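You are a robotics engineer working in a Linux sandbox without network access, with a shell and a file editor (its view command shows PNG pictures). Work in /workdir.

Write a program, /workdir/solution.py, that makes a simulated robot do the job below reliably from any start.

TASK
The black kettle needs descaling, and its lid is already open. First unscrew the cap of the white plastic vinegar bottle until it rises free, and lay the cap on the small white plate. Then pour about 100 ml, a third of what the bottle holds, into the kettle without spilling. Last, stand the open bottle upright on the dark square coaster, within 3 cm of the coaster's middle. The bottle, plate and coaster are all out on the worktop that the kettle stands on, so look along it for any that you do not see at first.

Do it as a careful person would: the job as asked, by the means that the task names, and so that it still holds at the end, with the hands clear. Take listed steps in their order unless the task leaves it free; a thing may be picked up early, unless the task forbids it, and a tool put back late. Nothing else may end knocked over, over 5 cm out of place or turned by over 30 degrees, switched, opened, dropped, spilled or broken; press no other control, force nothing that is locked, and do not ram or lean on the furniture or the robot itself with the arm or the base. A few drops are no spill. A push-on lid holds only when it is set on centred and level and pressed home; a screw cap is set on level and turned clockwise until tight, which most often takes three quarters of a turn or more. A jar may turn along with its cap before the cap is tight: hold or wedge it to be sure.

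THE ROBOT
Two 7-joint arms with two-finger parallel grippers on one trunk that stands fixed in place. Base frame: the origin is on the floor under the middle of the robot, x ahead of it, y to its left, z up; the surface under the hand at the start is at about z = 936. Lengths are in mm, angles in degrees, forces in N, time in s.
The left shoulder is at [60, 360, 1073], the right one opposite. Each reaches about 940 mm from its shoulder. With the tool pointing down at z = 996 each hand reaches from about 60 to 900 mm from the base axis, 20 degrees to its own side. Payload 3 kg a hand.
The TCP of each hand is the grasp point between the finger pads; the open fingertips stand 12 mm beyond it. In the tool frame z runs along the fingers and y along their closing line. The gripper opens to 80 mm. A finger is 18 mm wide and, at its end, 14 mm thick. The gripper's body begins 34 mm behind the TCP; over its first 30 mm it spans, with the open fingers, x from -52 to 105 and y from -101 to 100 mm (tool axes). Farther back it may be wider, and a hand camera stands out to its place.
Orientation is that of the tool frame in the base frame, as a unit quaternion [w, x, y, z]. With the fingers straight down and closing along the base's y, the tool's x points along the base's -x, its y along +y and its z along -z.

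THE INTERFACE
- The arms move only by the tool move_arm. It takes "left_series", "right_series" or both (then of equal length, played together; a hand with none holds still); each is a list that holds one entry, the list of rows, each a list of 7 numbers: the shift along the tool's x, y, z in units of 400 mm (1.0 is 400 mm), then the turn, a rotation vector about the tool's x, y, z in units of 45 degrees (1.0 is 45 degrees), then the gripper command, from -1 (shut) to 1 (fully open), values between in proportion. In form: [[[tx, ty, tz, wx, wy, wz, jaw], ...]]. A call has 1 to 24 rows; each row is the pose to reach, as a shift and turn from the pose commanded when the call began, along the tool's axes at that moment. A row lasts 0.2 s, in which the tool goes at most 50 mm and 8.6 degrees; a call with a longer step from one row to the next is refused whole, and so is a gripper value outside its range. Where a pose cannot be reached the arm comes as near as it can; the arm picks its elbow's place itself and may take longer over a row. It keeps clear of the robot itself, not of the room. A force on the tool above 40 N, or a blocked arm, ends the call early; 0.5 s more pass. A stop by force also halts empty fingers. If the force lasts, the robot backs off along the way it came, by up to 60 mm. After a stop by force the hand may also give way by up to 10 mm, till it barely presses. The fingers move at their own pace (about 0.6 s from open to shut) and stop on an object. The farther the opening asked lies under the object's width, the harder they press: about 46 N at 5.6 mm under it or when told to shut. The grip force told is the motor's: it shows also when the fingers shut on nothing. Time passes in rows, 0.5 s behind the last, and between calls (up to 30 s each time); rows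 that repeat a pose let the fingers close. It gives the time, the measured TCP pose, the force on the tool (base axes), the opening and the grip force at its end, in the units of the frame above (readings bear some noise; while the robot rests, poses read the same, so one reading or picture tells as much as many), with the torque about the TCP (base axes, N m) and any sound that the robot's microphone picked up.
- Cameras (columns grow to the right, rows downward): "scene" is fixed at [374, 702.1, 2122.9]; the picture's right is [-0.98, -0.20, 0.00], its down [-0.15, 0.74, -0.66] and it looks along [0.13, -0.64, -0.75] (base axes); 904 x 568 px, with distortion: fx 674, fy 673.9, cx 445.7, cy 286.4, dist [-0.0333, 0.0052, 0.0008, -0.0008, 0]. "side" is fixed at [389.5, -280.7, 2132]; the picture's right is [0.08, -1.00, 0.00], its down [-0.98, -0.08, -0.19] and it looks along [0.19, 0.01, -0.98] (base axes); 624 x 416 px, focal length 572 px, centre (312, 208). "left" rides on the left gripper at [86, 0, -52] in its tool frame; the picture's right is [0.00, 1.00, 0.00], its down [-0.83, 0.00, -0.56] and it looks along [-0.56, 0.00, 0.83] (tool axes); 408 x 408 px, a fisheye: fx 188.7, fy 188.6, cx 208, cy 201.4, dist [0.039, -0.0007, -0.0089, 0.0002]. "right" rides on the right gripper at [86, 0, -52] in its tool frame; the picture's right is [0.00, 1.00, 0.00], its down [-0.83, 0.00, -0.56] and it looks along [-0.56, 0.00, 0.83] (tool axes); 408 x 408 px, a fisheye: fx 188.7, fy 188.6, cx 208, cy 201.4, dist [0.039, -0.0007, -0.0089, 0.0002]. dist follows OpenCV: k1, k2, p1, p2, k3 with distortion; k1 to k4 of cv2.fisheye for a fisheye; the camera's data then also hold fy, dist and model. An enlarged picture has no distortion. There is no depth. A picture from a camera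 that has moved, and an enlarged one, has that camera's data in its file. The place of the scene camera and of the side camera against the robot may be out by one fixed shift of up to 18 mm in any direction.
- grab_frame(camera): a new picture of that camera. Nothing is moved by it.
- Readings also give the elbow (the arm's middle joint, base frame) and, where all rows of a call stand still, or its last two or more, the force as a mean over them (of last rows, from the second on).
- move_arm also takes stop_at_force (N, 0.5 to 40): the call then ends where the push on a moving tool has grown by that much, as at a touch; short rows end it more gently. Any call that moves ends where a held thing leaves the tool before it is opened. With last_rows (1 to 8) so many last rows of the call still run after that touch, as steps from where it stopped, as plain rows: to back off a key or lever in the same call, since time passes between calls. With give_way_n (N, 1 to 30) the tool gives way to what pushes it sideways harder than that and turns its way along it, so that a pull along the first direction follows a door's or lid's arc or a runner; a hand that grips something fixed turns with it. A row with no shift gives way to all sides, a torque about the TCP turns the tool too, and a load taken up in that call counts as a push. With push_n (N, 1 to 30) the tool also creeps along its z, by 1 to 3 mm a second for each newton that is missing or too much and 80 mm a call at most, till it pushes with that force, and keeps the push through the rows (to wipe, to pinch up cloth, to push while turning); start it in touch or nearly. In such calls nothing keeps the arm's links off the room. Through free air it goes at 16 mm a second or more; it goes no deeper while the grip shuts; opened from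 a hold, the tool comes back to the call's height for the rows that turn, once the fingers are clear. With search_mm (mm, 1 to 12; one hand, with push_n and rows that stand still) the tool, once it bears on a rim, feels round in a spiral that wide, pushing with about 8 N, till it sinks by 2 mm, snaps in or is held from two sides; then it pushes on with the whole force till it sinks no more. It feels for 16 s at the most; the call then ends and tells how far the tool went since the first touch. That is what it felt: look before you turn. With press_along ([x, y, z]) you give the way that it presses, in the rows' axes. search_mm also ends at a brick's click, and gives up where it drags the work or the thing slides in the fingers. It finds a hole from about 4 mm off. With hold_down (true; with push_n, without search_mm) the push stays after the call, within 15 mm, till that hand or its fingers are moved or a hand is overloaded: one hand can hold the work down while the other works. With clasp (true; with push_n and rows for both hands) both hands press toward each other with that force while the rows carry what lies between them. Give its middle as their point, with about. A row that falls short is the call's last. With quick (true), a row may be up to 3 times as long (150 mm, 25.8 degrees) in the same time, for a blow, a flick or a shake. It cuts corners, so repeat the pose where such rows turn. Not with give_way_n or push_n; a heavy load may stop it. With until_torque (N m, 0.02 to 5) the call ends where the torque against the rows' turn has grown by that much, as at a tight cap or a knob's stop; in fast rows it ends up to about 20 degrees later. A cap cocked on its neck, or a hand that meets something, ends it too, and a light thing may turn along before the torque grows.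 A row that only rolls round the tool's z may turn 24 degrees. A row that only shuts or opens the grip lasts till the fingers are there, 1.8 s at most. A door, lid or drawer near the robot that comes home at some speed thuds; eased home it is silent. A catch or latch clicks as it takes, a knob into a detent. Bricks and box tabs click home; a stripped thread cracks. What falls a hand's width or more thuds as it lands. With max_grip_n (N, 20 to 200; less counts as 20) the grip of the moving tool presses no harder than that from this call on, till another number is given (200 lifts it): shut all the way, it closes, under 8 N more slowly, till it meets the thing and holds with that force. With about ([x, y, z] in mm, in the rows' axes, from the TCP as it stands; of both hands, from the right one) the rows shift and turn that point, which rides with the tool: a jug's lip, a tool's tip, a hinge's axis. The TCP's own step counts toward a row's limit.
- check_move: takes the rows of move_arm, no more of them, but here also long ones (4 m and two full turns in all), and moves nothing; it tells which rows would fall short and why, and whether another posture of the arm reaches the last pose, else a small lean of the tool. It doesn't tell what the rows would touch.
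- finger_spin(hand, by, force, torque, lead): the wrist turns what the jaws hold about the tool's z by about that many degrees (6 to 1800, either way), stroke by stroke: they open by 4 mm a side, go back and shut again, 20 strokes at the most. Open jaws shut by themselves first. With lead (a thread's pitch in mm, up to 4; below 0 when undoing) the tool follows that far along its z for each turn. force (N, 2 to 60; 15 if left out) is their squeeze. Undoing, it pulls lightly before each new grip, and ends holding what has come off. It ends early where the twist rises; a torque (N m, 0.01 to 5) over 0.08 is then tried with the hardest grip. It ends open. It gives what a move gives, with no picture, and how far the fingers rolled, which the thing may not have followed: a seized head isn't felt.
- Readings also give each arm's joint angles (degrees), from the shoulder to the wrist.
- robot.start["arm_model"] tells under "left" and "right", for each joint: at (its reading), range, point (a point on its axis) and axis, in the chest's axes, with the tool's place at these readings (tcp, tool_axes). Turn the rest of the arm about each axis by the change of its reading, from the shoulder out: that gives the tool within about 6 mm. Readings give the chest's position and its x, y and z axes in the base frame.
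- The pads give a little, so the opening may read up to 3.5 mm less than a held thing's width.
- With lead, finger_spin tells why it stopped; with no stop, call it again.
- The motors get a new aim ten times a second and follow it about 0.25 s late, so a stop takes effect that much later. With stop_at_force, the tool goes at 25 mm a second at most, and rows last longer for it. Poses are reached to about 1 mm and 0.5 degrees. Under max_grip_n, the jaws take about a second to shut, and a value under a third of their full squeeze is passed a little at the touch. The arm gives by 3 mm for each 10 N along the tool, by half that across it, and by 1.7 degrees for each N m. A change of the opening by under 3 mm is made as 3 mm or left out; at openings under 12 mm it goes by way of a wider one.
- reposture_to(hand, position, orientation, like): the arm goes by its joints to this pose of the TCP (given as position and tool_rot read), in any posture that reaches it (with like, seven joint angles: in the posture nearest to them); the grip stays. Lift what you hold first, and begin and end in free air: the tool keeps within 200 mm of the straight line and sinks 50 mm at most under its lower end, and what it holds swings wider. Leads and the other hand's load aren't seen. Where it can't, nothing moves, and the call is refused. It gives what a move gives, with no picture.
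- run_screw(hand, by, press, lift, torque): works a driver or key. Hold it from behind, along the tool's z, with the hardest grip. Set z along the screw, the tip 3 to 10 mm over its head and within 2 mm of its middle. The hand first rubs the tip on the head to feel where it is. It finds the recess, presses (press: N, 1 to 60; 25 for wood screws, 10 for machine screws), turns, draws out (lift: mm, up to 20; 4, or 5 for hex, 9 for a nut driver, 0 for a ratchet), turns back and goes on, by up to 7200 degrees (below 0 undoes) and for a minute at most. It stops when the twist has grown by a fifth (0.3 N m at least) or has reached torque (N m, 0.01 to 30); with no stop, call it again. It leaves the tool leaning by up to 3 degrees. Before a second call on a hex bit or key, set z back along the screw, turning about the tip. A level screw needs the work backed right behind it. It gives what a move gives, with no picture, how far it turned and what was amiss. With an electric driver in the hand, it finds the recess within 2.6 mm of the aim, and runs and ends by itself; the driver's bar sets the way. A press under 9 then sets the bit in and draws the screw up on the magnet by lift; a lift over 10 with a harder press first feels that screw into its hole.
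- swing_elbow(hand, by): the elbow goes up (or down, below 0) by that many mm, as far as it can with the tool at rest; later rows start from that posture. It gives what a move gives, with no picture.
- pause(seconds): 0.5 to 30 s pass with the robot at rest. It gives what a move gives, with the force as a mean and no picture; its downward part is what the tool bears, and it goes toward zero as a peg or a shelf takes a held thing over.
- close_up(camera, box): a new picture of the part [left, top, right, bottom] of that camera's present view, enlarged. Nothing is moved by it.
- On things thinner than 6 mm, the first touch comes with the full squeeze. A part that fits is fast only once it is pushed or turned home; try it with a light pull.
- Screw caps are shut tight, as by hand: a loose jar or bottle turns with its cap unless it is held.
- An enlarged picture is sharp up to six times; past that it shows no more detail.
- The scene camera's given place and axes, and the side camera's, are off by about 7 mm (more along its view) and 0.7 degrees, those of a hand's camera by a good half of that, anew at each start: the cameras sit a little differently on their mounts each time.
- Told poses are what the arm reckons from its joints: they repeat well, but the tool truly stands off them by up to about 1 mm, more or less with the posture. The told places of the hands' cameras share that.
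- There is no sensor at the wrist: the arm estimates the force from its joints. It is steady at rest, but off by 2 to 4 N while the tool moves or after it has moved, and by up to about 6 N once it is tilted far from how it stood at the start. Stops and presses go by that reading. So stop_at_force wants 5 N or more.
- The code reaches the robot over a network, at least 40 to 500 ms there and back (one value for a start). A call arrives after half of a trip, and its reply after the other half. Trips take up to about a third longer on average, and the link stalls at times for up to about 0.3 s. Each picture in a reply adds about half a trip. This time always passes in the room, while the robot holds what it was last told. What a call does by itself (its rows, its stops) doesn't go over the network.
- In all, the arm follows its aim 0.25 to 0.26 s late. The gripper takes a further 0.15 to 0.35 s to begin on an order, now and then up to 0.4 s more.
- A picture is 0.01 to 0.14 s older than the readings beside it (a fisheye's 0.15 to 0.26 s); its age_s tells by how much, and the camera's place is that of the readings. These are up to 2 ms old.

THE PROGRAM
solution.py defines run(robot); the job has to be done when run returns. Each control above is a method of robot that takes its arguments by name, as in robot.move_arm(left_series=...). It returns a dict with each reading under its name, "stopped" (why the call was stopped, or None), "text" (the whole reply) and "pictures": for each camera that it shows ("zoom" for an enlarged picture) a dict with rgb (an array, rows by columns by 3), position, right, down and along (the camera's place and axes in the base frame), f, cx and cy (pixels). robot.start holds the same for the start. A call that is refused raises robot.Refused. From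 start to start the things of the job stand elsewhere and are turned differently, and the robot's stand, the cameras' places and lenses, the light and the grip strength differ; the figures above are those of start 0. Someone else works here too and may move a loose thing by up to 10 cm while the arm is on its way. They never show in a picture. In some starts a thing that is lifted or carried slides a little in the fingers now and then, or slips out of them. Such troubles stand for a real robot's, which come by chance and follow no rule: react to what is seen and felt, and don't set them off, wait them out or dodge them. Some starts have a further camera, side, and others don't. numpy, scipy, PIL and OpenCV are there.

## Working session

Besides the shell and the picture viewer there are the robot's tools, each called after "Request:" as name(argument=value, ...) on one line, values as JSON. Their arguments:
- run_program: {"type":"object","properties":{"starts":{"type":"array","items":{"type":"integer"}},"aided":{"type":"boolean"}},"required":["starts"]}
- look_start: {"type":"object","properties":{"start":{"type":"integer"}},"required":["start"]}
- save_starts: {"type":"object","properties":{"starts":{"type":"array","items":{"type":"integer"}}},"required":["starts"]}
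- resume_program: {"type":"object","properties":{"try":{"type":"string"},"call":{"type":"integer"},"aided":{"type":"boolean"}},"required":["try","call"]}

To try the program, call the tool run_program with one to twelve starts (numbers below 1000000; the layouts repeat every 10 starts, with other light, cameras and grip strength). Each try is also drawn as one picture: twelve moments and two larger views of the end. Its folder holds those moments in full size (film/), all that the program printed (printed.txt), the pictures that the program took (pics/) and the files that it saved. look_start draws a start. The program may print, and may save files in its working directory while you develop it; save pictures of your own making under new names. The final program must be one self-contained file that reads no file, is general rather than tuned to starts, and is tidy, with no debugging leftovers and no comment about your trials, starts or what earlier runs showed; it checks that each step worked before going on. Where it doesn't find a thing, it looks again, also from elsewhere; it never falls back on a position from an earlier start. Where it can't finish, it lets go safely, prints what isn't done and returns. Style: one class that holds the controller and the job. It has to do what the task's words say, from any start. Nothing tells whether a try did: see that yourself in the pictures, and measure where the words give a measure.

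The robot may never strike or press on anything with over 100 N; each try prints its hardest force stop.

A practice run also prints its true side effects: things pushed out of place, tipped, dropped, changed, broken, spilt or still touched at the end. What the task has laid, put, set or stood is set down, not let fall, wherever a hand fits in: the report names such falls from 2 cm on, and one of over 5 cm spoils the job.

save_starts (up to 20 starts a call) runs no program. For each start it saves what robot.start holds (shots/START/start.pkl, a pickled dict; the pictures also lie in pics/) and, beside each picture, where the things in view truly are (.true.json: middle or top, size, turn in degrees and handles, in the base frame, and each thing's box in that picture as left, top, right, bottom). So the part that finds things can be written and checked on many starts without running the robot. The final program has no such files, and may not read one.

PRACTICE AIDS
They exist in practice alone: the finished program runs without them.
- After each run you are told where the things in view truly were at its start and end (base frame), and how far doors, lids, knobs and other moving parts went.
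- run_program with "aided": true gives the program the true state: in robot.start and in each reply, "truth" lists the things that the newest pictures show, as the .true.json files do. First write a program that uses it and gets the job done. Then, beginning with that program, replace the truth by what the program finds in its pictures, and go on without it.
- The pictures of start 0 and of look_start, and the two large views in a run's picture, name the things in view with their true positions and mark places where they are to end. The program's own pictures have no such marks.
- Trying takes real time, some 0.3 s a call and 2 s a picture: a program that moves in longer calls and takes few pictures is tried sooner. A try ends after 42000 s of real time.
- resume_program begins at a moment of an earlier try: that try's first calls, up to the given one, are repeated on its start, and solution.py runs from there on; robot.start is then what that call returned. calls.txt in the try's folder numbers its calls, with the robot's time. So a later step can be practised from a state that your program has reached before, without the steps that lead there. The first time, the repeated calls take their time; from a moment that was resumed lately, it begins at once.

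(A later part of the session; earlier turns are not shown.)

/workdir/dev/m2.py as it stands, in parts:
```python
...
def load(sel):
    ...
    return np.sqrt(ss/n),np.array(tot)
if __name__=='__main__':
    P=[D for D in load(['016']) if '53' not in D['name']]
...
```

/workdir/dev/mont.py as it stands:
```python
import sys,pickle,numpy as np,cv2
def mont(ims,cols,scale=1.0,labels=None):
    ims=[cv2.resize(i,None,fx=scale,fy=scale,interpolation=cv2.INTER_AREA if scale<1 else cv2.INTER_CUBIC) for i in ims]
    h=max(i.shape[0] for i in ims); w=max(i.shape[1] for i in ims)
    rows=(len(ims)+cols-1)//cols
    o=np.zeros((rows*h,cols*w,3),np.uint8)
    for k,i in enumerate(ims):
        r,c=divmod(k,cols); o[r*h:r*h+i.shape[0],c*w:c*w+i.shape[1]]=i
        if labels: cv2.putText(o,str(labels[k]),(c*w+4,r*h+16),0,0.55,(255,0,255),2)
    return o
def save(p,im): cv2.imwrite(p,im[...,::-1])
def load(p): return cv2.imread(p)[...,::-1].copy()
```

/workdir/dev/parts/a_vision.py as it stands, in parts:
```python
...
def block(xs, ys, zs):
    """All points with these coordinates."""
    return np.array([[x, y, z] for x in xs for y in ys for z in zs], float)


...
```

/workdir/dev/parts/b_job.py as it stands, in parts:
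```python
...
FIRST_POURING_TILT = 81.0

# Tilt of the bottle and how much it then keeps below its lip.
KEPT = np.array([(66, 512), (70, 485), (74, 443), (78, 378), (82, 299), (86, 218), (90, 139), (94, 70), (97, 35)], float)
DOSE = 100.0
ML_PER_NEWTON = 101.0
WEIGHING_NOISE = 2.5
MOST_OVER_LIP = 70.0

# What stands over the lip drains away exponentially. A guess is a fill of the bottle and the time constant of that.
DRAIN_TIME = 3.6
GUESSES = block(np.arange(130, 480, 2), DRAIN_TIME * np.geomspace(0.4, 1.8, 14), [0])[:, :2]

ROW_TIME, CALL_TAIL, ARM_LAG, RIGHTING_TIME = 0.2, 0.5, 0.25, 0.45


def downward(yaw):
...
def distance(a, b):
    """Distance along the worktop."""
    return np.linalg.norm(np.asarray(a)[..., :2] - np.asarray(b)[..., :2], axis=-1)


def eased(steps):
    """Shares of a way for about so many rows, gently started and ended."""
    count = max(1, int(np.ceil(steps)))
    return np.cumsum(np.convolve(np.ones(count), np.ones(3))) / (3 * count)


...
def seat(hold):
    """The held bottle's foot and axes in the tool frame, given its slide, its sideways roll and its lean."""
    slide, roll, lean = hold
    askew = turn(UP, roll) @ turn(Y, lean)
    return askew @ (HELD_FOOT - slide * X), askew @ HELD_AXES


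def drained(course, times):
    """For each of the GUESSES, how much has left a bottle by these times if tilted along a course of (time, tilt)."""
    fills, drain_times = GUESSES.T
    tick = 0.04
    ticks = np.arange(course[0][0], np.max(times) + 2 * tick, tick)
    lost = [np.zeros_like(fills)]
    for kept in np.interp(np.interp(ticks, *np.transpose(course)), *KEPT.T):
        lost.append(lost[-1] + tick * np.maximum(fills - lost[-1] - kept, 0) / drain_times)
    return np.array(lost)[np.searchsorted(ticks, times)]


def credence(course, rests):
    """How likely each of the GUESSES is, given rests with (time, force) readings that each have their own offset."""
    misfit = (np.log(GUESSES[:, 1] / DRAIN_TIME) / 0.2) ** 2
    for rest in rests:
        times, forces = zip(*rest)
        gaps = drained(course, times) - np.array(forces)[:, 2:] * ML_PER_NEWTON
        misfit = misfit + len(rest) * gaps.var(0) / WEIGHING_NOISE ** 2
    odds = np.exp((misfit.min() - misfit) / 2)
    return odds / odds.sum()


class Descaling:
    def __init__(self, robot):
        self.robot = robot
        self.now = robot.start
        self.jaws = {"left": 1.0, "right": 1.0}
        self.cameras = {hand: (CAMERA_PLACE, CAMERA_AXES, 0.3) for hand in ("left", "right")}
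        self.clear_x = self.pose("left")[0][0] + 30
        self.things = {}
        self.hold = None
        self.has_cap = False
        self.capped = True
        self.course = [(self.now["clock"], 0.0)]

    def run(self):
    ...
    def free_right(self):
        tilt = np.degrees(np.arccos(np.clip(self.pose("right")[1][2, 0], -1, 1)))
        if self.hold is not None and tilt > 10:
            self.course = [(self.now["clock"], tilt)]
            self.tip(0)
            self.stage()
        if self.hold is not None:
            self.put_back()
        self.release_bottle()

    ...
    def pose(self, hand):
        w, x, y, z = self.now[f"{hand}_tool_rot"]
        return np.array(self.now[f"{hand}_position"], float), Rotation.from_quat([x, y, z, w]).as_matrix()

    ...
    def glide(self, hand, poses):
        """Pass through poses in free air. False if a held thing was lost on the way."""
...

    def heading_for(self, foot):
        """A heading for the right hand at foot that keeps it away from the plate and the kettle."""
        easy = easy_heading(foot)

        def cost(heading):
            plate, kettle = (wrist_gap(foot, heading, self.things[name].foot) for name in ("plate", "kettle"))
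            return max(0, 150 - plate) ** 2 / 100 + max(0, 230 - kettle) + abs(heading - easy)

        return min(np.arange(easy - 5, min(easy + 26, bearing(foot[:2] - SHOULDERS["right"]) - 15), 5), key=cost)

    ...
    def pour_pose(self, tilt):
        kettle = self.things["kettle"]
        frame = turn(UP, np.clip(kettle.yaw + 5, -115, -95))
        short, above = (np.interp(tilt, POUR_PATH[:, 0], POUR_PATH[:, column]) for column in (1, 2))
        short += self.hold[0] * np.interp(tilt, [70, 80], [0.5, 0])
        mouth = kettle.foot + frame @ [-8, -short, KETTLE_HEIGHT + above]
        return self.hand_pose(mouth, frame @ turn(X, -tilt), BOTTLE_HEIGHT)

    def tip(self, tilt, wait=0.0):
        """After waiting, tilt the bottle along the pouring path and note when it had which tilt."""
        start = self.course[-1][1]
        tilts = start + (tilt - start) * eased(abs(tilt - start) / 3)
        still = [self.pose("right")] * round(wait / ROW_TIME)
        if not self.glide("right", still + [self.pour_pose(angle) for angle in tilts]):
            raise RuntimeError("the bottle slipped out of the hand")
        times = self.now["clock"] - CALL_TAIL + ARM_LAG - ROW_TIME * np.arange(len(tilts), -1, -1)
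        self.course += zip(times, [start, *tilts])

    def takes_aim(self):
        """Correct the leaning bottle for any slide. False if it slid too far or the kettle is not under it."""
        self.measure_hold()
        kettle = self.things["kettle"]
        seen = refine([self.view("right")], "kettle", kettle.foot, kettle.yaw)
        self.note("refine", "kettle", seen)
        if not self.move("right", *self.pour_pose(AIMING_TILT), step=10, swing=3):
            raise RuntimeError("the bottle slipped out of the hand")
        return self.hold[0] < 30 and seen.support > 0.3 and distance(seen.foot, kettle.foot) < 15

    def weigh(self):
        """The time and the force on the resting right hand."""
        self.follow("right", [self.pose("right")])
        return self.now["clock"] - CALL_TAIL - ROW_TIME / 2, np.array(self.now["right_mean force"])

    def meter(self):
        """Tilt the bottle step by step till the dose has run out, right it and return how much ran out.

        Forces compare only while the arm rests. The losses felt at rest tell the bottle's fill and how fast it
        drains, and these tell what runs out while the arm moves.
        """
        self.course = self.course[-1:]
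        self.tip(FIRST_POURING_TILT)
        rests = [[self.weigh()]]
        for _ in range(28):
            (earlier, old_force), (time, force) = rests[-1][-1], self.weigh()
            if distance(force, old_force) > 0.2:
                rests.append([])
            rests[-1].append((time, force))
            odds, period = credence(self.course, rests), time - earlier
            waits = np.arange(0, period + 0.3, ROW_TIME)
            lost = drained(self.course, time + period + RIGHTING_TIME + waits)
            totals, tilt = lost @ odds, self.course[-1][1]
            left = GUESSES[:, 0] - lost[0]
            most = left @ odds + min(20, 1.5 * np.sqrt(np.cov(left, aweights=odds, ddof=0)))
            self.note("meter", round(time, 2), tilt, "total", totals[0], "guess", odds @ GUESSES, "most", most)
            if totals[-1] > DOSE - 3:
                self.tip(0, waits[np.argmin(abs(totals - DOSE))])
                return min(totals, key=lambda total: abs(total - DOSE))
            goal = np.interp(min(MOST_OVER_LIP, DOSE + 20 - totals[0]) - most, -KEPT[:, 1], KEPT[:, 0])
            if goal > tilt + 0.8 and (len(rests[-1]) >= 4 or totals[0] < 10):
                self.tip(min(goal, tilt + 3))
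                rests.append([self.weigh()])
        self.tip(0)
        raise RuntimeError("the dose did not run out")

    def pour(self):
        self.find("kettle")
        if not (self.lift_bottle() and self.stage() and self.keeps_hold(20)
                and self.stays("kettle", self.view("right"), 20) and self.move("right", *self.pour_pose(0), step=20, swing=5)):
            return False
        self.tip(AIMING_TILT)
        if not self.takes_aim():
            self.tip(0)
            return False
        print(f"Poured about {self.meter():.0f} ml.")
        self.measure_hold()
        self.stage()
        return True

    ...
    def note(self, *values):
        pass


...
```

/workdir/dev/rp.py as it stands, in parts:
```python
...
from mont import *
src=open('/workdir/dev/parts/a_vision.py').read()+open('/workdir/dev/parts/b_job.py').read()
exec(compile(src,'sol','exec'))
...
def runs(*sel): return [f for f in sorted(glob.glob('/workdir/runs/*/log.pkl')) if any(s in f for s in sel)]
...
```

```bash
cd /workdir; ls -lt dev | head -70; ls runs | sed 's/_.*//' | uniq -c | tr '\n' ' '; ls runs/001* runs/002* runs/003* | head -40
```

```text
total 180
-rw-r--r-- 1 agent agent 1131 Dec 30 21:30 m3.py
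-rw-r--r-- 1 agent agent 2890 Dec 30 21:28 m2.py
-rw-r--r-- 1 agent agent  776 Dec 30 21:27 m1.py
drwxr-xr-x 2 agent agent 4096 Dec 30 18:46 parts
-rw-r--r-- 1 agent agent  432 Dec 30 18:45 u4.py
-rw-r--r-- 1 agent agent  690 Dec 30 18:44 u3.py
-rw-r--r-- 1 agent agent 1021 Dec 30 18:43 u2.py
-rw-r--r-- 1 agent agent  593 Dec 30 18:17 u1.py
-rw-r--r-- 1 agent agent 1925 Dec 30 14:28 sim_meter.py
-rw-r--r-- 1 agent agent 1113 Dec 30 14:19 s4.py
-rw-r--r-- 1 agent agent  530 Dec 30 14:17 s10.py
-rw-r--r-- 1 agent agent 1417 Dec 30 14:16 s9.py
-rw-r--r-- 1 agent agent  411 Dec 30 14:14 s2.py
-rw-r--r-- 1 agent agent 1115 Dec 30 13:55 s1.py
-rw-r--r-- 1 agent agent 1883 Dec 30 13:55 rp.py
-rw-r--r-- 1 agent agent  636 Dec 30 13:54 s8.py
-rw-r--r-- 1 agent agent  912 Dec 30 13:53 s7.py
-rw-r--r-- 1 agent agent 1008 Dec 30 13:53 s6.py
-rw-r--r-- 1 agent agent  998 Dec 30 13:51 s5.py
-rw-r--r-- 1 agent agent 2470 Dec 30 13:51 pourgeo.py
-rw-r--r-- 1 agent agent  700 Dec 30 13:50 s3.py
-rw-r--r-- 1 agent agent  626 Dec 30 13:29 t9.py
-rw-r--r-- 1 agent agent  481 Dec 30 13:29 t8.py
-rw-r--r-- 1 agent agent  862 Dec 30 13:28 t7.py
-rw-r--r-- 1 agent agent  516 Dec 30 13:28 t4.py
-rw-r--r-- 1 agent agent 1666 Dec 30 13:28 t1.py
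-rw-r--r-- 1 agent agent  661 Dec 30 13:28 t6.py
-rw-r--r-- 1 agent agent 1293 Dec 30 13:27 t5.py
-rw-r--r-- 1 agent agent  121 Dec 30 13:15 mk.sh
-rw-r--r-- 1 agent agent  478 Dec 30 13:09 t3.py
-rw-r--r-- 1 agent agent  958 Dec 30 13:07 t2.py
-rw-r--r-- 1 agent agent  680 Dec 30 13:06 reach.py
-rw-r--r-- 1 agent agent 3636 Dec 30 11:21 vis.py
-rw-r--r-- 1 agent agent 1951 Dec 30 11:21 vt.py
-rw-r--r-- 1 agent agent  660 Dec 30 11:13 e5.py
-rw-r--r-- 1 agent agent  546 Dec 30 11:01 fl.py
-rw-r--r-- 1 agent agent 1239 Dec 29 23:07 e4.py
-rw-r--r-- 1 agent agent  837 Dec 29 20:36 e3.py
-rw-r--r-- 1 agent agent 1881 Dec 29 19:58 e2.py
-rw-r--r-- 1 agent agent  689 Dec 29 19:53 pm.py
-rw-r--r-- 1 agent agent 1814 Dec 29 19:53 e1.py
-rw-r--r-- 1 agent agent 2959 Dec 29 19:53 base.py
-rw-r--r-- 1 agent agent 2484 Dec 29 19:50 kin.py
-rw-r--r-- 1 agent agent 2278 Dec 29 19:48 geo.py
-rw-r--r-- 1 agent agent  635 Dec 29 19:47 mont.py
      1 002       1 003       1 004       1 005       1 006       1 007       2 008       2 009       8 010       2 011       2 012       1 013       5 014      12 015      12 016 runs/002_start6:
calls.txt
film
film.png
pics
printed.txt
solution.py

runs/003_start6:
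calls.txt
film
film.png
pics
printed.txt
solution.pyls: cannot access 'runs/001*': No such file or directory
```

```bash
cd /workdir; python3 - <<'EOF'
import pickle
L=pickle.load(open('/workdir/runs/016_start59/log.pkl','rb'))
E=[e for e in L['log'] if 'meter' in e['who']]
for t in E[5]['truth']: print(t)
for e in E[:14]: print(e['who'][0], e['clock'], e['right_joint angles'], e.get('right_mean force'), e['right_ft_force'], e['right_wrist_torque'])
print(E[5]['text'])
print([k for k in E[5]])
EOF
```

```text
{'name': 'white vinegar bottle', 'centre': [735.0, -409.0, 1183.0], 'size': [72.0, 72.0, 188.0], 'yaw': -96.0, 'tilt': 85, 'foot_top_z': [1129.0, 1237.0]}
{'name': 'used plate', 'centre': [534.0, 85.0, 944.0], 'size': [170.0, 162.0, 17.0], 'yaw': -66.0, 'tilt': 0, 'foot_top_z': [936.0, 953.0]}
{'name': 'electric kettle', 'centre': [837.0, -470.0, 1050.0], 'size': [219.0, 156.0, 196.0], 'yaw': -105.0, 'tilt': 0, 'foot_top_z': [952.0, 1148.0], 'handles': [[813.0, -561.0, 1065.0]]}
{'name': 'slate coaster', 'centre': [735.0, 35.0, 939.0], 'size': [96.0, 96.0, 6.0], 'yaw': -143.0, 'tilt': 0, 'foot_top_z': [936.0, 942.0]}
{'name': 'kettle lid', 'centre': [832.0, -492.0, 1208.0], 'handles': [[826.0, -512.0, 1228.0]], 'moves': 'turns', 'axis': [0.97, -0.26, 0.0], 'pivot': [829.0, -499.0, 1151.0], 'now': 81.9, 'shut_open': [0.0, 82.0]}
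{'name': 'kettle switch', 'centre': [737.0, -469.0, 974.0], 'handles': [[733.0, -470.0, 978.0]], 'moves': 'turns', 'axis': [0.26, -0.97, 0.0], 'pivot': [775.0, -459.0, 974.0], 'now': 0.0, 'shut_open': [0.0, 14.0]}
{'name': 'kettle base', 'centre': [845.0, -440.0, 947.0], 'size': [179.0, 179.0, 23.0], 'yaw': -105.0, 'tilt': 0, 'foot_top_z': [936.0, 959.0]}
{'name': 'kettle base cord', 'centre': [958.0, -617.0, 975.0], 'corners': [[963.0, -702.0, 981.0], [965.0, -700.0, 1018.0], [927.0, -441.0, 942.0], [927.0, -441.0, 942.0]], 'top_z': 1110.0}
{'name': 'kettle base plug', 'centre': [980.0, -690.0, 1140.0], 'size': [36.0, 40.0, 43.0], 'yaw': -90.0, 'tilt': 90, 'foot_top_z': [1120.0, 1160.0]}
{'name': 'lid', 'centre': [534.0, 85.0, 952.0], 'size': [36.0, 36.0, 16.0], 'yaw': -132.0, 'tilt': 0, 'foot_top_z': [944.0, 960.0]}
glide 118.5 [14.7, 34.6, 2.3, 78.0, -80.7, 113.7, -146.2] None [1.3, -2.3, -2.6] [0.23, -0.04, -0.25]
weigh 119.6 [14.6, 34.6, 2.3, 78.0, -80.8, 113.6, -146.2] [1.23, -1.93, -2.98] [1.2, -1.9, -2.9] [0.23, -0.01, -0.2]
weigh 120.7 [14.6, 34.6, 2.3, 78.0, -80.8, 113.6, -146.2] [1.23, -1.93, -2.98] [1.2, -1.9, -3.0] [0.22, -0.02, -0.2]
glide 122.2 [14.7, 33.8, 2.3, 78.9, -81.2, 113.3, -149.8] None [1.1, -1.3, -3.7] [0.11, -0.05, -0.13]
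weigh 123.3 [14.7, 33.8, 2.3, 79.0, -81.2, 113.3, -149.8] [1.15, -1.31, -3.69] [1.2, -1.3, -3.6] [0.09, -0.05, -0.14]
weigh 124.3 [14.7, 33.8, 2.3, 79.0, -81.2, 113.3, -149.8] [1.15, -1.32, -3.61] [1.1, -1.3, -3.6] [0.09, -0.05, -0.14]
weigh 125.5 [14.7, 33.8, 2.3, 79.0, -81.3, 113.3, -149.8] [1.13, -1.31, -3.54] [1.2, -1.3, -3.5] [0.09, -0.05, -0.14]
weigh 126.5 [14.7, 33.8, 2.3, 79.0, -81.3, 113.3, -149.8] [1.12, -1.32, -3.48] [1.1, -1.3, -3.5] [0.09, -0.04, -0.13]
glide 128.3 [14.7, 34.0, 2.3, 78.1, -80.8, 113.7, -152.8] None [-0.8, 0.7, -3.4] [-0.05, 0.02, 0.06]
weigh 129.3 [14.7, 34.0, 2.3, 78.1, -80.8, 113.7, -152.7] [-0.84, 0.53, -4.23] [-0.8, 0.5, -4.2] [0.0, 0.03, 0.0]
weigh 130.4 [14.7, 34.0, 2.3, 78.1, -80.8, 113.7, -152.7] [-0.87, 0.55, -4.18] [-0.8, 0.6, -4.1] [0.0, 0.03, 0.0]
weigh 131.5 [14.7, 34.0, 2.3, 78.1, -80.8, 113.7, -152.7] [-0.86, 0.55, -4.14] [-0.9, 0.5, -4.1] [0.0, 0.04, 0.0]
weigh 132.7 [14.7, 34.0, 2.3, 78.1, -80.9, 113.7, -152.7] [-0.85, 0.54, -4.1] [-0.9, 0.5, -4.1] [-0.01, 0.04, 0.0]
glide 134.2 [14.8, 34.0, 2.2, 78.1, -81.0, 113.8, -154.0] None [0.0, 0.3, -3.7] [0.3, 0.11, -0.06]
clock: 124.3
left_position: [380.3, 249.9, 1329.6]
left_tool_rot: [0.001, 0.0, 1.0, 0.0]
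left_ft_force: [0.7, 1.0, -0.4]
left_mean force: [0.73, 0.94, -0.45]
left_wrist_torque: [-0.39, 0.05, -0.02]
left_gripper_width: 79.9
left_gripper_force: 0.0
left_joint angles: [29.3, -34.7, -6.3, 113.0, -3.7, 101.4, 23.3]
left_elbow: [-34.0, 422.8, 1380.2]
right_position: [714.9, -399.1, 1181.5]
right_tool_rot: [0.708, 0.701, -0.083, -0.017]
right_ft_force: [1.1, -1.3, -3.6]
right_mean force: [1.15, -1.32, -3.61]
right_wrist_torque: [0.09, -0.05, -0.14]
right_gripper_width: 67.3
right_gripper_force: 43.4
right_joint angles: [14.7, 33.8, 2.3, 79.0, -81.2, 113.3, -149.8]
right_elbow: [294.9, -295.0, 1290.1]
right joints allow a turn about the tool's z of: [270.0, -50.0]
chest position: [0.0, 0.0, 1072.9]
chest axes: [[1.0, 0.0, -0.0001], [0.0, 1.0, 0.0], [0.0001, 0.0, 1.0]]
['stopped', 'text', 'clock', 'left_position', 'left_tool_rot', 'left_ft_force', 'left_mean force', 'left_wrist_torque', 'left_gripper_width', 'left_gripper_force', 'left_joint angles', 'left_elbow', 'right_position', 'right_tool_rot', 'right_ft_force', 'right_mean force', 'right_wrist_torque', 'right_gripper_width', 'right_gripper_force', 'right_joint angles', 'right_elbow', "right joints allow a turn about the tool's z of", 'chest position', 'chest axes', 'truth', 'control', 'args', 'who', 'T', 'hold', 'has_cap', 'capped', 'n', 'things']
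```

```bash
cd /workdir; for f in e1 e2 e3 e4 e5 fl; do echo "#### $f"; cat dev/$f.py; done; for r in 004 005 006 007; do echo "## $r"; head -c 1500 runs/${r}*/printed.txt; done
```

```text
#### e1
def run(robot):
    j=Job(robot); T=j.T
    B=np.array(T['white vinegar bottle']['centre']); B[2]=936
    j.move('left',[380,250,1330],downward(0)); j.show('left park','left')
    r=j.repost('right',[480,-220,1200],level(-50),[27,-20,19,143,-83,90,-56]); j.show('ready')
    j.call('grab_frame',camera='right')
    az=np.degrees(np.arctan2(B[1]+360,B[0]-60))-45
    R=level(az); d=R[:,2]; H=70
    G=B+UP*H-d*4
    j.move('right',G-d*80+UP*130,R); j.show('above')
    j.move('right',G-d*80,R); j.show('pre')
    j.call('grab_frame',camera='right'); j.call('grab_frame',camera='scene')
    j.move('right',G-d*30,R,step=15)
    j.call('grab_frame',camera='right')
    j.move('right',G,R,step=10); j.show('at')
    j.weigh('empty')
    j.grip('right',-1); j.show('grip')
    j.call('grab_frame',camera='right'); j.zoom('scene',B+UP*100,160); print(j.T['white vinegar bottle'])
    j.move('right',G+UP*20,R,step=10); j.weigh('lifted')
    S=np.array([540,-170,936.]); R=level(-25); d=R[:,2]; G=S+UP*H-d*4
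    j.move('right',G+UP*20,R,step=25); j.weigh('moved')
    j.move('right',G,R,step=5); j.weigh('down')
    j.call('grab_frame',camera='scene'); print(j.T['white vinegar bottle'],j.T['lid'])
    C=np.array(j.T['lid']['centre'])
    RL=downward(-60)
    j.move('left',C+UP*80,RL); j.show('over','left')
    j.call('grab_frame',camera='left')
    j.move('left',C+UP*5,RL,step=15); j.show('at cap','left')
    j.call('grab_frame',camera='left'); j.zoom('scene',C,120)
    for i in range(3):
        r=j.call('finger_spin',hand='left',by=-720,force=40,torque=2.0,lead=-3)
        print({k:v for k,v in r.items() if not k.startswith(('right_','truth','pictures','chest','text'))}); j.show('hold')
        j.zoom('scene',C,120); print(j.T['white vinegar bottle'],j.T['lid'])
        if r['left_gripper_force']>3: break
#### e2
def run(robot):
    j=Job(robot); T=j.T; j.jaw={'left':-1,'right':-1}
    robot.start['pictures']['scene']=j.call('grab_frame',camera='scene')['pictures']['scene']
    p,RL=j.pose('left')
    j.move('left',p+UP*50,step=15); j.show('up','left')
    j.call('grab_frame',camera='left')
    P=np.array([489,74,936.])
    j.move('left',P+UP*250,downward(0)); 
    j.move('left',P+UP*45,downward(0)); j.show('over plate','left')
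    j.call('grab_frame',camera='left')
    j.move('left',P+UP*10,step=4,stop_at_force=5); j.show('touch','left')
    j.grip('left',0.4); j.move('left',P+UP*100); j.call('grab_frame',camera='left'); print(j.T['lid'])
    j.move('left',[380,250,1330],downward(0))
    K=np.array([795,-540.6,1148]); az=-100
    n=level(az,90)[:,0]; d=level(az)[:,2]
    def at(t,back,hi):
        R=level(az,t); lip=K-n*back-d*10+UP*hi
        return lip-R[:,0]*118-d*4,R
    p,R=j.pose('right')
    j.move('right',p+UP*30,step=10); j.weigh('lifted')
    j.move('right',*at(0,190,140),step=25,dstep=5); j.weigh('t0')
    j.call('grab_frame',camera='right'); j.call('grab_frame',camera='scene')
    def step(t,back,hi,reps=1,pic=False):
        j.move('right',*at(t,back,hi),step=12,dstep=3)
        for i in range(reps):
            j.call('pause',seconds=1); n_=j.now
            print('tilt',t,n_['clock'],n_['right_mean force'],n_['right_wrist_torque'],n_['right_gripper_width'],n_['right_joint angles'] if i==0 else '')
            if pic and i==0: j.zoom('scene',K+UP*30,110)
    step(30,125,125); step(60,55,75); step(66,25,58); step(70,12,52,3,True)
    j.call('grab_frame',camera='right'); j.call('grab_frame',camera='scene')
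    for t in (72,74,76): step(t,12,52,2)
    for t in (78,80,82,84,86): step(t,12,52,5,True)
    step(70,12,52,3,True); step(66,25,58); step(70,12,52,3); step(60,55,75); step(30,125,125); step(0,190,140)
    print(j.T['white vinegar bottle'])
#### e3
import json
def run(robot):
    j=Job(robot); j.jaw={'left':1,'right':-1}; L=[]
    def rec(tag):
        n=j.now; p,R=j.pose('right'); t=np.degrees(np.arctan2(np.hypot(*R[:2,0]),R[2,0]))
        L.append([tag,n['clock'],t,n['right_ft_force'],n.get('right_mean force'),n['right_wrist_torque'],n['right_joint angles'],n['right_position']])
    def roll(d,still=0):
        j.call('move_arm',right_series=[[[0,0,0,0,0,-d/45,-1]]*(1+still)]); rec('roll%g'%d)
    def wait(n,sec=0.5):
        for i in range(n): j.call('pause',seconds=sec); rec('p')
    j.move('right',j.pose('right')[0]+UP*22+[-5,0,0],step=10); wait(2)
    for d in (1,1,-1,-1,2,-2,0.3,0.3,-0.3,-0.3,0,0,4,-4): roll(d); wait(2)
    for d in (1,-1,1,-1): roll(d,3); wait(2)
    roll(7); wait(3); roll(8); wait(40)
    roll(-8); wait(3)
    json.dump(L,open('log.json','w'))
#### e4
import json
def run(robot):
    j=Job(robot); j.jaw={'left':1,'right':-1}; L=[]
    K=np.array([795,-540.6,1148]); az=-100
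    n=level(az,90)[:,0]; d=level(az)[:,2]
    def at(t,back=12,hi=54):
        R=level(az,t); lip=K-n*back-d*10+UP*hi
        return lip-R[:,0]*118-d*4,R
    def rec(tag):
        n=j.now; p,R=j.pose('right'); t=np.degrees(np.arctan2(np.hypot(*R[:2,0]),R[2,0]))
        if R[2,0]<0: t=np.degrees(np.arccos(R[2,0]))
        L.append([tag,n['clock'],t,n['right_ft_force'],n.get('right_mean force'),n['right_wrist_torque'],n['right_joint angles'],n['right_position']])
    def wait(n):
        for i in range(n): j.call('move_arm',right_series=[[[0,0,0,0,0,0,-1]]]); rec('p')
    def draws(tag,N):
        j.move('right',*at(70),step=10,dstep=3)
        for i in range(N):
            s=2/45*(1 if i%2==0 else -1)
            j.call('move_arm',right_series=[[[0,0,0,0,0,s*2,-1],[0,0,0,0,0,-s,-1],[0,0,0,0,0,s,-1]]]); rec(tag)
    if PRE: draws('before',PRE)
    j.move('right',*at(77),step=10,dstep=3); rec('go'); wait(3)
    for t,w in STEPS:
        j.follow('right',[at(t)]*4); rec('step'); wait(w)
    j.follow('right',[at(t-5)]*4); rec('back'); wait(3)
    draws('after',200)
    json.dump(L,open('log.json','w'))
#### e5
def run(robot):
    j=Job(robot); j.jaw={'left':1,'right':-1}
    p,R=j.pose('right'); G=p-UP*19.9
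    def rd(): 
        r=j.call('pause',seconds=1.0); return np.array(r['right_mean force']+r['right_wrist_torque'])
    for k in range(6):
        j.move('right',G+UP*(2.5 if k%2 else 1.5),R,step=8)
        a0=rd(); a=rd(); z0=j.now['right_position'][2]
        j.grip('right',1 if k<3 else 0.88); b0=np.array(j.now['right_mean force']); b=rd(); z1=j.now['right_position'][2]
        print(k,'z',z0,z1,'drift',(a-a0)[:3],'diff',b-a,b0-a[:3],j.now['right_gripper_width'],j.now['clock'])
        j.move('right',G,R); j.grip('right',-1); j.move('right',G+UP*6,R)
#### fl
import json,glob,sys,numpy as np
np.set_printoptions(precision=3,suppress=True,linewidth=200)
L=json.load(open(glob.glob(f'/workdir/runs/{int(sys.argv[1]):03d}*/log.json')[0]))
for tag in ('before','after'):
    X=np.array([l[3]+l[5] for l in L if l[0]==tag])
    if len(X): print(tag,X.mean(0),X.std(0),'ac',np.corrcoef(X[1:,2],X[:-1,2])[0,1]); print(np.corrcoef(X.T)[2])
s=''
for l in L:
    if l[0] in('go','step','back'): s+='\n%s t=%.1f tilt %.2f:'%(l[0],l[1],l[2])
    if l[0] not in('before','after') and l[4]: s+=' %.2f'%l[4][2]
print(s)
## 004
up t 63.0 [539.8, -168.3, 1187.5] F [2.9, 1.8, -1.5] None T [-0.03, 0.33, -0.11] w 34.6 50.8 q [55.1, 34.2, -12.6, 53.1, 6.9, 92.5, 104.8]
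over plate t 68.3 [488.9, 74.7, 981.4] F [1.4, 2.3, 2.7] None T [-0.29, 0.17, 0.11] w 34.6 50.6 q [45.7, 1.1, -12.1, 131.4, 0.2, 47.6, 33.6]
  STOP move_arm stopped in row 9 (left hand): the force on the tool changed by as much as was asked; the commanded pose now lies on the row's line, as far along as the tool got
touch t 71.0 [488.8, 74.5, 956.5] F [1.2, 0.2, 3.4] None T [0.05, 0.22, 0.19] w 34.6 50.6 q [45.4, 3.6, -11.8, 132.6, 1.0, 44.0, 33.0]
{'name': 'lid', 'centre': [489.0, 74.0, 952.0], 'size': [36.0, 36.0, 16.0], 'yaw': 172.0, 'tilt': 0, 'foot_top_z': [944.0, 960.0]}
lifted t 81.3 [536.7, -167.4, 1042.0] F [0.0, -2.0, -2.5] [0.01, -1.98, -2.51] T [-0.05, 0.09, 0.26] w 67.0 49.1 q [23.5, -0.7, 18.0, 147.2, -110.5, 77.6, -31.0]
t0 t 87.7 [611.0, -493.9, 1169.6] F [1.2, 2.0, -4.3] [1.19, 1.99, -4.25] T [-0.33, -0.28, -0.04] w 67.0 49.4 q [7.6, 13.8, 1.7, 109.3, -79.5, 106.2, -55.4]
tilt 30 93.1 [0.47, 1.86, -3.3] [-0.35, -0.19, 0.02] 67.0 [7.3, 14.6, 1.9, 108.0, -79.8, 106.3, -85.8]
tilt 60 97.8 [1.34, 3.04, -3.5] [-0.39, -0.34, -0.01] 67.1 [6.6, 18.8, 1.7, 103.0, -80.7, 105.3, -116.6]
tilt 66 101.0 [0.87, 0.91, -3.08] [-0.33, -0.25, 0.07] 67.1 [6.3, 23.7, 1.3, 96.9, -81.2, 105.4, -124.2]
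tilt 70 104.1 [1.08, 2.28, -3.91] [-0.34, -0.42, -0.03] 67.1 [6.1, 25.0, 1.1, 94.9, -81.7, 105.1, -129.1]
tilt 70 106.0 [1.48, 2.01, -3.06] [-0.31## 005
## 006
## 007
0 z 1007.4 1007.4 drift [-0.01 -0.02  0.01] diff [-0.55  0.12  3.14 -0.03 -0.07  0.09] [-0.43  0.04  2.25] 80.0 29.6
1 z 1009.3 1009.1 drift [0. 0. 0.] diff [-0.22 -0.5   4.1   0.12  0.19  0.01] [-0.2  -0.34  2.98] 80.0 40.4
2 z 1008.8 1008.9 drift [-0.01  0.    0.  ] diff [-0.44 -0.45  3.03 -0.12 -0.01  0.03] [-0.32 -0.33  2.2 ] 80.0 50.8
3 z 1009.7 1009.7 drift [ 0.   -0.02  0.01] diff [ 0.42 -0.05  3.89 -0.03 -0.08  0.01] [ 0.26 -0.04  2.38] 75.2 61.7
4 z 1008.1 1008.1 drift [0.   0.   0.01] diff [-0.25 -0.5   2.67 -0.09 -0.08  0.02] [-0.14 -0.27  1.86] 75.2 72.5
5 z 1009.0 1009.4 drift [-0.01  0.02  0.01] diff [-0.25 -0.04  2.96  0.03 -0.07 -0.04] [-0.23 -0.1   1.77] 75.2 83.5
```

```bash
cd /workdir; python3 dev/fl.py 6; python3 - <<'EOF'
import json,glob,numpy as np
np.set_printoptions(precision=2,suppress=True,linewidth=200)
for r in ('005','006'):
    L=json.load(open(glob.glob(f'/workdir/runs/{r}*/log.json')[0]))
    L=[l for l in L if l[0] not in('before','after')]
    s=''
    for l in L[-52 if r=='005' else 0:]:
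        if l[0]!='p': s+='\n%s t=%.1f tilt %.2f F %s:'%(l[0],l[1],l[2],l[3])
        else: s+=' (%.1f %.2f %.2f %.2f)'%(l[1],*l[4])
    print(r,s)
EOF
grep "^tilt" runs/004*/printed.txt | cut -c1-60; grep -h "meter\|DRAWS" runs/013*/log.txt | cut -c1-200 | sed -e 's/glide<tip<meter<meter<pour<pour/TIP/' -e 's/weigh<meter.* M /W /' | head -50
```

```text
005 
roll-1 t=168.0 tilt 70.36 F [1.4, 1.9, -3.3]: (169.2 1.48 1.93 -3.42) (170.3 1.48 1.93 -3.41)
roll7 t=171.1 tilt 77.17 F [2.4, 1.5, -3.2]: (172.3 2.22 1.54 -3.20) (173.4 2.24 1.52 -3.18) (174.6 2.23 1.52 -3.18)
roll8 t=175.4 tilt 84.77 F [1.0, 1.3, -4.8]: (176.5 0.86 1.27 -4.17) (177.7 0.88 1.26 -4.06) (178.8 0.88 1.27 -3.99) (179.9 0.88 1.27 -3.93) (181.1 0.86 1.26 -3.89) (182.2 0.87 1.25 -3.85) (183.4 0.88 1.26 -3.83) (184.5 0.90 1.26 -3.80) (185.7 0.91 1.26 -3.79) (186.8 0.90 1.27 -3.79) (187.9 0.90 1.26 -3.79) (189.1 0.91 1.25 -3.79) (190.2 0.92 1.25 -3.77) (191.3 0.91 1.25 -3.77) (192.5 0.91 1.25 -3.79) (193.6 0.91 1.25 -3.78) (194.7 0.91 1.24 -3.77) (195.9 0.90 1.23 -3.76) (197.1 0.89 1.24 -3.76) (198.2 0.89 1.25 -3.76) (199.3 0.88 1.26 -3.75) (200.5 0.89 1.27 -3.76) (201.6 0.89 1.26 -3.78) (202.8 0.88 1.25 -3.76) (203.9 0.87 1.25 -3.75) (205.0 0.84 1.25 -3.74) (206.2 0.85 1.26 -3.74) (207.3 0.82 1.26 -3.76) (208.5 0.82 1.24 -3.76) (209.6 0.82 1.25 -3.77) (210.7 0.80 1.27 -3.78) (211.9 0.80 1.26 -3.77) (213.0 0.80 1.29 -3.79) (214.2 0.79 1.29 -3.77) (215.3 0.78 1.30 -3.78) (216.4 0.78 1.30 -3.77) (217.6 0.78 1.31 -3.78) (218.7 0.79 1.30 -3.80) (219.9 0.80 1.28 -3.80) (221.0 0.80 1.27 -3.78)
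roll-8 t=221.9 tilt 77.28 F [-0.5, 2.4, -3.6]: (223.1 -0.38 2.38 -3.64) (224.2 -0.40 2.37 -3.64) (225.3 -0.39 2.37 -3.63)
tilt 30 93.1 [0.47, 1.86, -3.3] [-0.35, -0.19, 0.02] 67.0 [7
tilt 60 97.8 [1.34, 3.04, -3.5] [-0.39, -0.34, -0.01] 67.1 [
tilt 66 101.0 [0.87, 0.91, -3.08] [-0.33, -0.25, 0.07] 67.1 
tilt 70 104.1 [1.08, 2.28, -3.91] [-0.34, -0.42, -0.03] 67.1
tilt 70 106.0 [1.48, 2.01, -3.06] [-0.31, -0.42, -0.02] 67.1
tilt 70 107.6 [1.47, 2.0, -3.08] [-0.32, -0.43, 0.0] 67.1 
tilt 72 110.5 [1.44, 1.22, -3.37] [-0.5, -0.45, -0.12] 67.0 
tilt 72 112.2 [1.42, 1.22, -3.37] [-0.52, -0.45, -0.12] 67.0
tilt 74 114.7 [1.41, 1.36, -4.82] [-0.6, -0.38, -0.03] 67.0 
tilt 74 116.3 [1.4, 1.36, -4.83] [-0.6, -0.37, -0.02] 67.0 
tilt 76 118.8 [1.07, 1.64, -3.85] [-0.24, -0.37, -0.03] 67.0
tilt 76 120.5 [1.06, 1.64, -3.83] [-0.25, -0.36, -0.01] 67.0
tilt 78 123.0 [2.19, 1.74, -2.8] [-0.37, -0.37, -0.14] 67.0 
tilt 78 124.8 [2.17, 1.72, -2.79] [-0.36, -0.36, -0.14] 67.0
tilt 78 126.5 [2.15, 1.73, -2.77] [-0.33, -0.36, -0.15] 67.0
tilt 78 128.1 [2.17, 1.74, -2.78] [-0.35, -0.37, -0.13] 67.0
tilt 78 129.7 [2.17, 1.74, -2.78] [-0.36, -0.34, -0.14] 67.0
tilt 80 132.2 [1.17, 0.92, -3.58] [-0.38, -0.32, -0.01] 67.0
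tilt 80 134.1 [1.17, 0.94, -3.6] [-0.39, -0.34, -0.02] 67.1 
tilt 80 135.7 [1.21, 0.94, -3.6] [-0.4, -0.34, -0.01] 67.1 
tilt 80 137.3 [1.22, 0.94, -3.6] [-0.38, -0.34, -0.02] 67.1 
tilt 80 139.0 [1.22, 0.93, -3.61] [-0.4, -0.35, -0.02] 67.1 
tilt 82 141.5 [0.92, 2.15, -3.81] [-0.4, -0.52, 0.14] 67.1 [
tilt 82 143.3 [0.93, 2.14, -3.82] [-0.39, -0.52, 0.15] 67.1 
tilt 82 145.0 [0.91, 2.15, -3.81] [-0.41, -0.51, 0.16] 67.1 
tilt 82 146.6 [0.9, 2.14, -3.81] [-0.41, -0.51, 0.14] 67.1 
tilt 82 148.3 [0.89, 2.17, -3.82] [-0.39, -0.51, 0.15] 67.1 
tilt 84 150.8 [1.27, 1.23, -4.71] [-0.42, -0.43, 0.01] 67.1 
tilt 84 152.6 [1.28, 1.23, -4.59] [-0.44, -0.45, 0.01] 67.1 
tilt 84 154.3 [1.26, 1.24, -4.54] [-0.43, -0.43, 0.0] 67.1 
tilt 84 155.9 [1.25, 1.22, -4.5] [-0.43, -0.43, 0.03] 67.1 
tilt 84 157.5 [1.25, 1.21, -4.49] [-0.42, -0.46, 0.02] 67.1 
tilt 86 160.0 [0.92, 1.85, -3.14] [-0.41, -0.37, -0.02] 67.0
tilt 86 161.9 [0.92, 1.84, -3.04] [-0.41, -0.37, -0.03] 67.0
tilt 86 163.5 [0.92, 1.85, -2.99] [-0.41, -0.37, -0.02] 67.0
tilt 86 165.2 [0.91, 1.87, -2.96] [-0.4, -0.38, -0.01] 67.0 
tilt 86 166.8 [0.92, 1.87, -2.94] [-0.4, -0.39, -0.02] 67.0 
tilt 70 170.7 [1.37, 2.11, -3.69] [-0.41, -0.43, -0.05] 67.0
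tilt 70 172.5 [1.38, 2.12, -3.69] [-0.4, -0.45, -0.06] 67.0 
tilt 70 174.2 [1.39, 2.11, -3.68] [-0.39, -0.42, -0.06] 67.0
tilt 66 177.3 [1.33, 1.1, -3.47] [-0.37, -0.38, 0.06] 67.0 [
tilt 70 180.4 [1.21, 1.84, -3.68] [-0.43, -0.37, 0.0] 67.0 [
tilt 70 182.0 [1.2, 1.83, -3.68] [-0.41, -0.38, 0.0] 67.0 
tilt 70 183.6 [1.22, 1.83, -3.68] [-0.43, -0.37, 0.01] 67.0 
tilt 60 187.1 [1.43, 2.28, -3.11] [-0.36, -0.37, -0.12] 67.0
tilt 30 192.0 [1.9, 3.06, -3.22] [-0.47, -0.3, 0.04] 67.0 [8
tilt 0 196.7 [1.41, 3.06, -3.02] [-0.37, -0.29, 0.05] 67.0 [
     DRAWS -0.66 -0.739 -1.508 0.303 -0.028 0.454 sd 0.62 0.59 0.6 0.07 0.05 0.08 corr 0.26 [17.8, 7.7, 8.7, 126.0, -77.2, 104.8, -44.9]
49 287.6 glide<tip<meter<meter<pour r [ 713.9 -452.1 1177.1] F[-0.5  0.3 -2. ] w68.9/44 B [22.5 -0.5  6.7] t81/81  
50 288.7 W [-0.54, 0.25, -2.17] T [0.27, -0.08, 0.44]  
51 289.8 W [-0.52, 0.28, -2.18] T [0.26, -0.07, 0.45]  
      meter 289.2 81.0 total 0.66 guess [233.1   3.7] most 252.46
52 291.4 glide<tip<meter<meter<pour r [ 713.8 -451.5 1180.7] F[-0.6 -0.3 -1.4] w68.9/44 B [21.5 -1.   7.4] t84/84  
53 292.4 W [-0.5, -0.34, -1.43] T [0.32, -0.01, 0.46]  
54 293.6 W [-0.48, -0.32, -1.43] T [0.33, -0.01, 0.45]  
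      meter 293.0 84.0 total 1.03 guess [203.9   3.7] most 222.89
55 295.1 glide<tip<meter<meter<pour r [ 712.9 -451.7 1184.2] F[-1.1  0.2 -1.5] w68.9/44 B [22.4 -0.4  7.1] t87/87  
56 296.2 W [-1.0, 0.2, -1.38] T [0.26, 0.03, 0.44]  
57 297.4 W [-0.99, 0.23, -1.26] T [0.26, 0.03, 0.44]  
      meter 296.8 87.0 total 37.46 guess [253.9   3.7] most 227.83
58 298.5 W [-0.98, 0.24, -1.17] T [0.25, 0.03, 0.43]  
      meter 297.9 87.0 total 46.67 guess [260.4   3.7] most 221.58
59 299.6 W [-1.0, 0.21, -1.12] T [0.27, 0.03, 0.43]  
      meter 299.0 87.0 total 50.28 guess [260.1   3.7] most 216.37
60 301.1 glide<tip<meter<meter<pour r [ 712.5 -450.6 1188.4] F[-0.1 -0.3 -1.8] w68.9/44 B [21.8 -0.4  7.3] t90/90  
61 302.2 W [-0.02, -0.43, -1.58] T [0.17, -0.01, 0.38]  
62 303.4 W [-0.03, -0.44, -1.46] T [0.18, -0.02, 0.37]  
      meter 302.8 89.61 total 91.31 guess [260.1   3.7] most 177.64
63 309.1 glide<tip<meter<meter<pour r [ 668.1 -445.3 1174.5] F[-0.5 -1.7 -0.3] w68.9/43 B [21.7 -0.9  7.6] t42/42  
64 313.2 glide<tip<meter<meter<pour r [ 632.2 -439.6 1181.5] F[-0.9 -0.8 -0.8] w68.6/43 B [21.5  0.1  7.5] t0/0  
     DRAWS -0.717 -0.776 -0.553 0.296 -0.025 0.499 sd 0.53 0.57 0.5 0.07 0.06 0.07 corr 0.24 [18.0, 7.1, 9.2, 126.5, -76.4, 105.3, -44.7]Traceback (most recent call last):
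  File "/workdir/dev/fl.py", line 3, in <module>
    L=json.load(open(glob.glob(f'/workdir/runs/{int(sys.argv[1]):03d}*/log.json')[0]))
                     ~~~~~~~~~~~~~~~~~~~~~~~~~~~~~~~~~~~~~~~~~~~~~~~~~~~~~~~~~~~~^^^
IndexError: list index out of range
Traceback (most recent call last):
  File "<stdin>", line 4, in <module>
IndexError: list index out of range
```

```bash
cd /workdir; cp dev/parts/b_job.py dev/b_job_016.py; python3 - <<'EOF'
p='/workdir/dev/parts/b_job.py'; s=open(p).read()
def rep(a,b,end=None):
    global s
    i=s.index(a); j=s.index(end,i) if end else i+len(a)
    s=s[:i]+b+s[j:]
rep("# Tilt of the bottle and how much it then keeps below its lip.","""DOSE = 100.0
ML_PER_NEWTON = 101.0
WEIGHING_NOISE = 2.0
MOST_OVER_LIP = 70.0

# What stands over the lip drains away exponentially. A guess names the tilt at which the bottle begins to run,
# how much each further degree brings over the lip, and the time constant of the draining.
USUAL_GUESS = np.array([83.0, 18.0, 3.3])
ODDITIES = block(np.linspace(-4, 4, 121), np.linspace(-2.4, 2.4, 7), np.linspace(-2, 2, 5))
GUESSES = USUAL_GUESS + ODDITIES * [1.5, 1.2, 0.4]

""","ROW_TIME, CALL_TAIL")
rep("def drained(course, times):",'''def drained(course, times):
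    """For each of the GUESSES, how much has left a bottle by these times if tilted along a course of (time, tilt)."""
    onsets, gains, drain_times = GUESSES.T
    tick = 0.04
    ticks = np.arange(course[0][0], np.max(times) + 2 * tick, tick)
    lost = [np.zeros_like(onsets)]
    for tilt in np.interp(ticks, *np.transpose(course)):
        lost.append(lost[-1] + tick * np.maximum(gains * (tilt - onsets) - lost[-1], 0) / drain_times)
    return np.array(lost)[np.searchsorted(ticks, times)]


def credence(course, spans):
    """How likely each of the GUESSES is, given weighed spans (begin, end, loss) of which a few may be wrong."""
    misfit = (ODDITIES ** 2).sum(1)
    if spans:
        weighed = np.array(spans)
        gaps = np.diff(drained(course, weighed[:, :2]), axis=1)[:, 0] - weighed[:, 2:]
        misfit += 5 * np.log1p((gaps / WEIGHING_NOISE) ** 2 / 4).sum(0)
    odds = np.exp((misfit.min() - misfit) / 2)
    return odds / odds.sum()


''',"class Descaling:")
rep('''        self.course = [(self.now["clock"], 0.0)]
''','''        self.course = []
''')
rep('''        tilt = np.degrees(np.arccos(np.clip(self.pose("right")[1][2, 0], -1, 1)))
        if self.hold is not None and tilt > 10:
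            self.course = [(self.now["clock"], tilt)]
''','''        if self.hold is not None and self.tilt() > 10:
''')
rep('''    def heading_for(self, foot):''','''    def tilt(self):
        """How far the held bottle is tilted from upright."""
        axis = self.pose("right")[1] @ seat(self.hold * [1, 1, 0])[1][:, 2]
        return np.degrees(np.arctan2(np.hypot(*axis[:2]), axis[2]))

    def heading_for(self, foot):''')
rep("    def tip(self, tilt, wait=0.0):",'''    def tip(self, tilt, wait=0.0):
        """After waiting, tilt the bottle along the pouring path and note when it had which tilt."""
        start = self.tilt()
        shares = eased(round(abs(tilt - start)) / 3)
        still = [self.pose("right")] * round(wait / ROW_TIME)
        if not self.glide("right", still + [self.pour_pose(angle) for angle in start + (tilt - start) * shares]):
            raise RuntimeError("the bottle slipped out of the hand")
        times = self.now["clock"] - CALL_TAIL + ARM_LAG - ROW_TIME * np.arange(len(shares), -1, -1)
        self.course += zip(times, [start, *(start + (self.tilt() - start) * shares)])

''',"    def takes_aim(self):")
rep("    def meter(self):",'''    def meter(self):
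        """Tilt the bottle step by step till the dose has run out, right it and return how much ran out.

        Forces compare only while the arm rests. The losses felt at rest tell how the bottle drains, and that
        tells what runs out while the arm moves.
        """
        self.course, spans = [], []
        self.tip(FIRST_POURING_TILT)
        rest = [self.weigh()]
        for _ in range(28):
            rest.append(self.weigh())
            (earlier, old_force), (time, force) = rest[-2:]
            if distance(force, old_force) < 0.2:
                spans.append((earlier, time, (force - old_force)[2] * ML_PER_NEWTON))
            odds, period, tilt = credence(self.course, spans), time - earlier, self.tilt()
            waits = np.arange(0, period + 0.3, ROW_TIME)
            lost = drained(self.course, time + period + RIGHTING_TIME + waits)
            totals = lost @ odds
            over_lip = GUESSES[:, 1] * (tilt - GUESSES[:, 0]) - lost[0]
            most = over_lip @ odds + min(20, 1.5 * np.sqrt(np.cov(over_lip, aweights=odds, ddof=0)))
            self.note("meter", round(time, 2), tilt, "total", totals[0], "guess", odds @ GUESSES, "most", most)
            if totals[-1] > DOSE - 3:
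                self.tip(0, waits[np.argmin(abs(totals - DOSE))])
                return min(totals, key=lambda total: abs(total - DOSE))
            further = (min(MOST_OVER_LIP, DOSE + 20 - totals[0]) - most) / USUAL_GUESS[1]
            if further > 0.8 and (len(rest) >= 4 or totals[0] < 10):
                self.tip(tilt + min(further, 3))
                rest = [self.weigh()]
        self.tip(0)
        raise RuntimeError("the dose did not run out")

''',"    def pour(self):")
open(p,'w').write(s)
EOF
cat > dev/m4.py <<'EOF'
"""replay of logged pours through the present estimator"""
from rp import *
def spans_of(f):
    L=pickle.load(open(f,'rb')); E=[e for e in L['log'] if 'meter' in e['who']]
    course=[]; spans=[]; prev=None; tilt=64; last=None
    for e in E:
        w,x,y,z=e['right_tool_rot']; R=Rotation.from_quat([x,y,z,w]).as_matrix()
        now=np.degrees(np.arccos((R@seat(e['hold']*[1,1,0])[1])[2,2]))
        rows=np.array(e['args']['right_series'][0])
        if 'weigh' in e['who']:
            cur=(e['clock']-0.6,e['right_mean force'][2])
            if prev: spans.append((prev[0],cur[0],(cur[1]-prev[1])*101)); period=cur[0]-prev[0]
            prev=cur; last=cur[0]
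        elif now>70:
            prev=None; sh=eased(len(rows)-2); times=e['clock']-0.25-0.2*np.arange(len(sh),-1,-1)
            course+=zip(times,[tilt,*(tilt+(now-tilt)*sh)])
        else:
            wait=0.2*(abs(rows[:,:6]).max(1)<1e-5).sum(); break
        tilt=now
    return course,spans,last+period+RIGHTING_TIME+wait
if __name__=='__main__':
  for f in runs(*sys.argv[1:]):
    c,s,end=spans_of(f); t0=time.time(); o=credence(c,s); l=drained(c,[end])[0]; m=l@o
    print(f.split('/')[-2],'total %.0f sd %.1f'%(m,np.sqrt((l-m)**2@o)),o@GUESSES,'final %.1f'%c[-1][1],'%.3fs'%(time.time()-t0))
EOF
cd dev; python3 m4.py 016 013
```

```text
013_start20 total 97 sd 8.9 [83.7 17.8  3.3] final 89.9 0.034s
016_start23 total 92 sd 10.4 [81.8 17.5  3.4] final 87.5 0.023s
016_start29 total 92 sd 10.2 [82.3 17.9  3.2] final 87.9 0.019s
016_start50 total 109 sd 10.2 [82.6 17.8  3.3] final 89.3 0.028s
016_start51 total 114 sd 10.2 [83.4 18.1  3.3] final 90.4 0.022s
016_start52 total 97 sd 9.2 [82.5 18.3  3.3] final 88.5 0.018s
016_start53 total 2 sd 5.6 [82.8 18.   3.3] final 80.7 0.006s
016_start54 total 111 sd 10.2 [83.1 17.8  3.3] final 89.9 0.020s
016_start55 total 93 sd 9.3 [82.5 18.2  3.2] final 88.0 0.018s
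016_start56 total 104 sd 9.7 [82.7 17.7  3.4] final 89.3 0.021s
016_start57 total 98 sd 8.9 [82.2 17.4  3.3] final 88.3 0.018s
016_start58 total 89 sd 7.9 [82.3 17.2  3.3] final 87.9 0.033s
016_start59 total 95 sd 8.8 [81.9 17.1  3.3] final 87.8 0.021s
```

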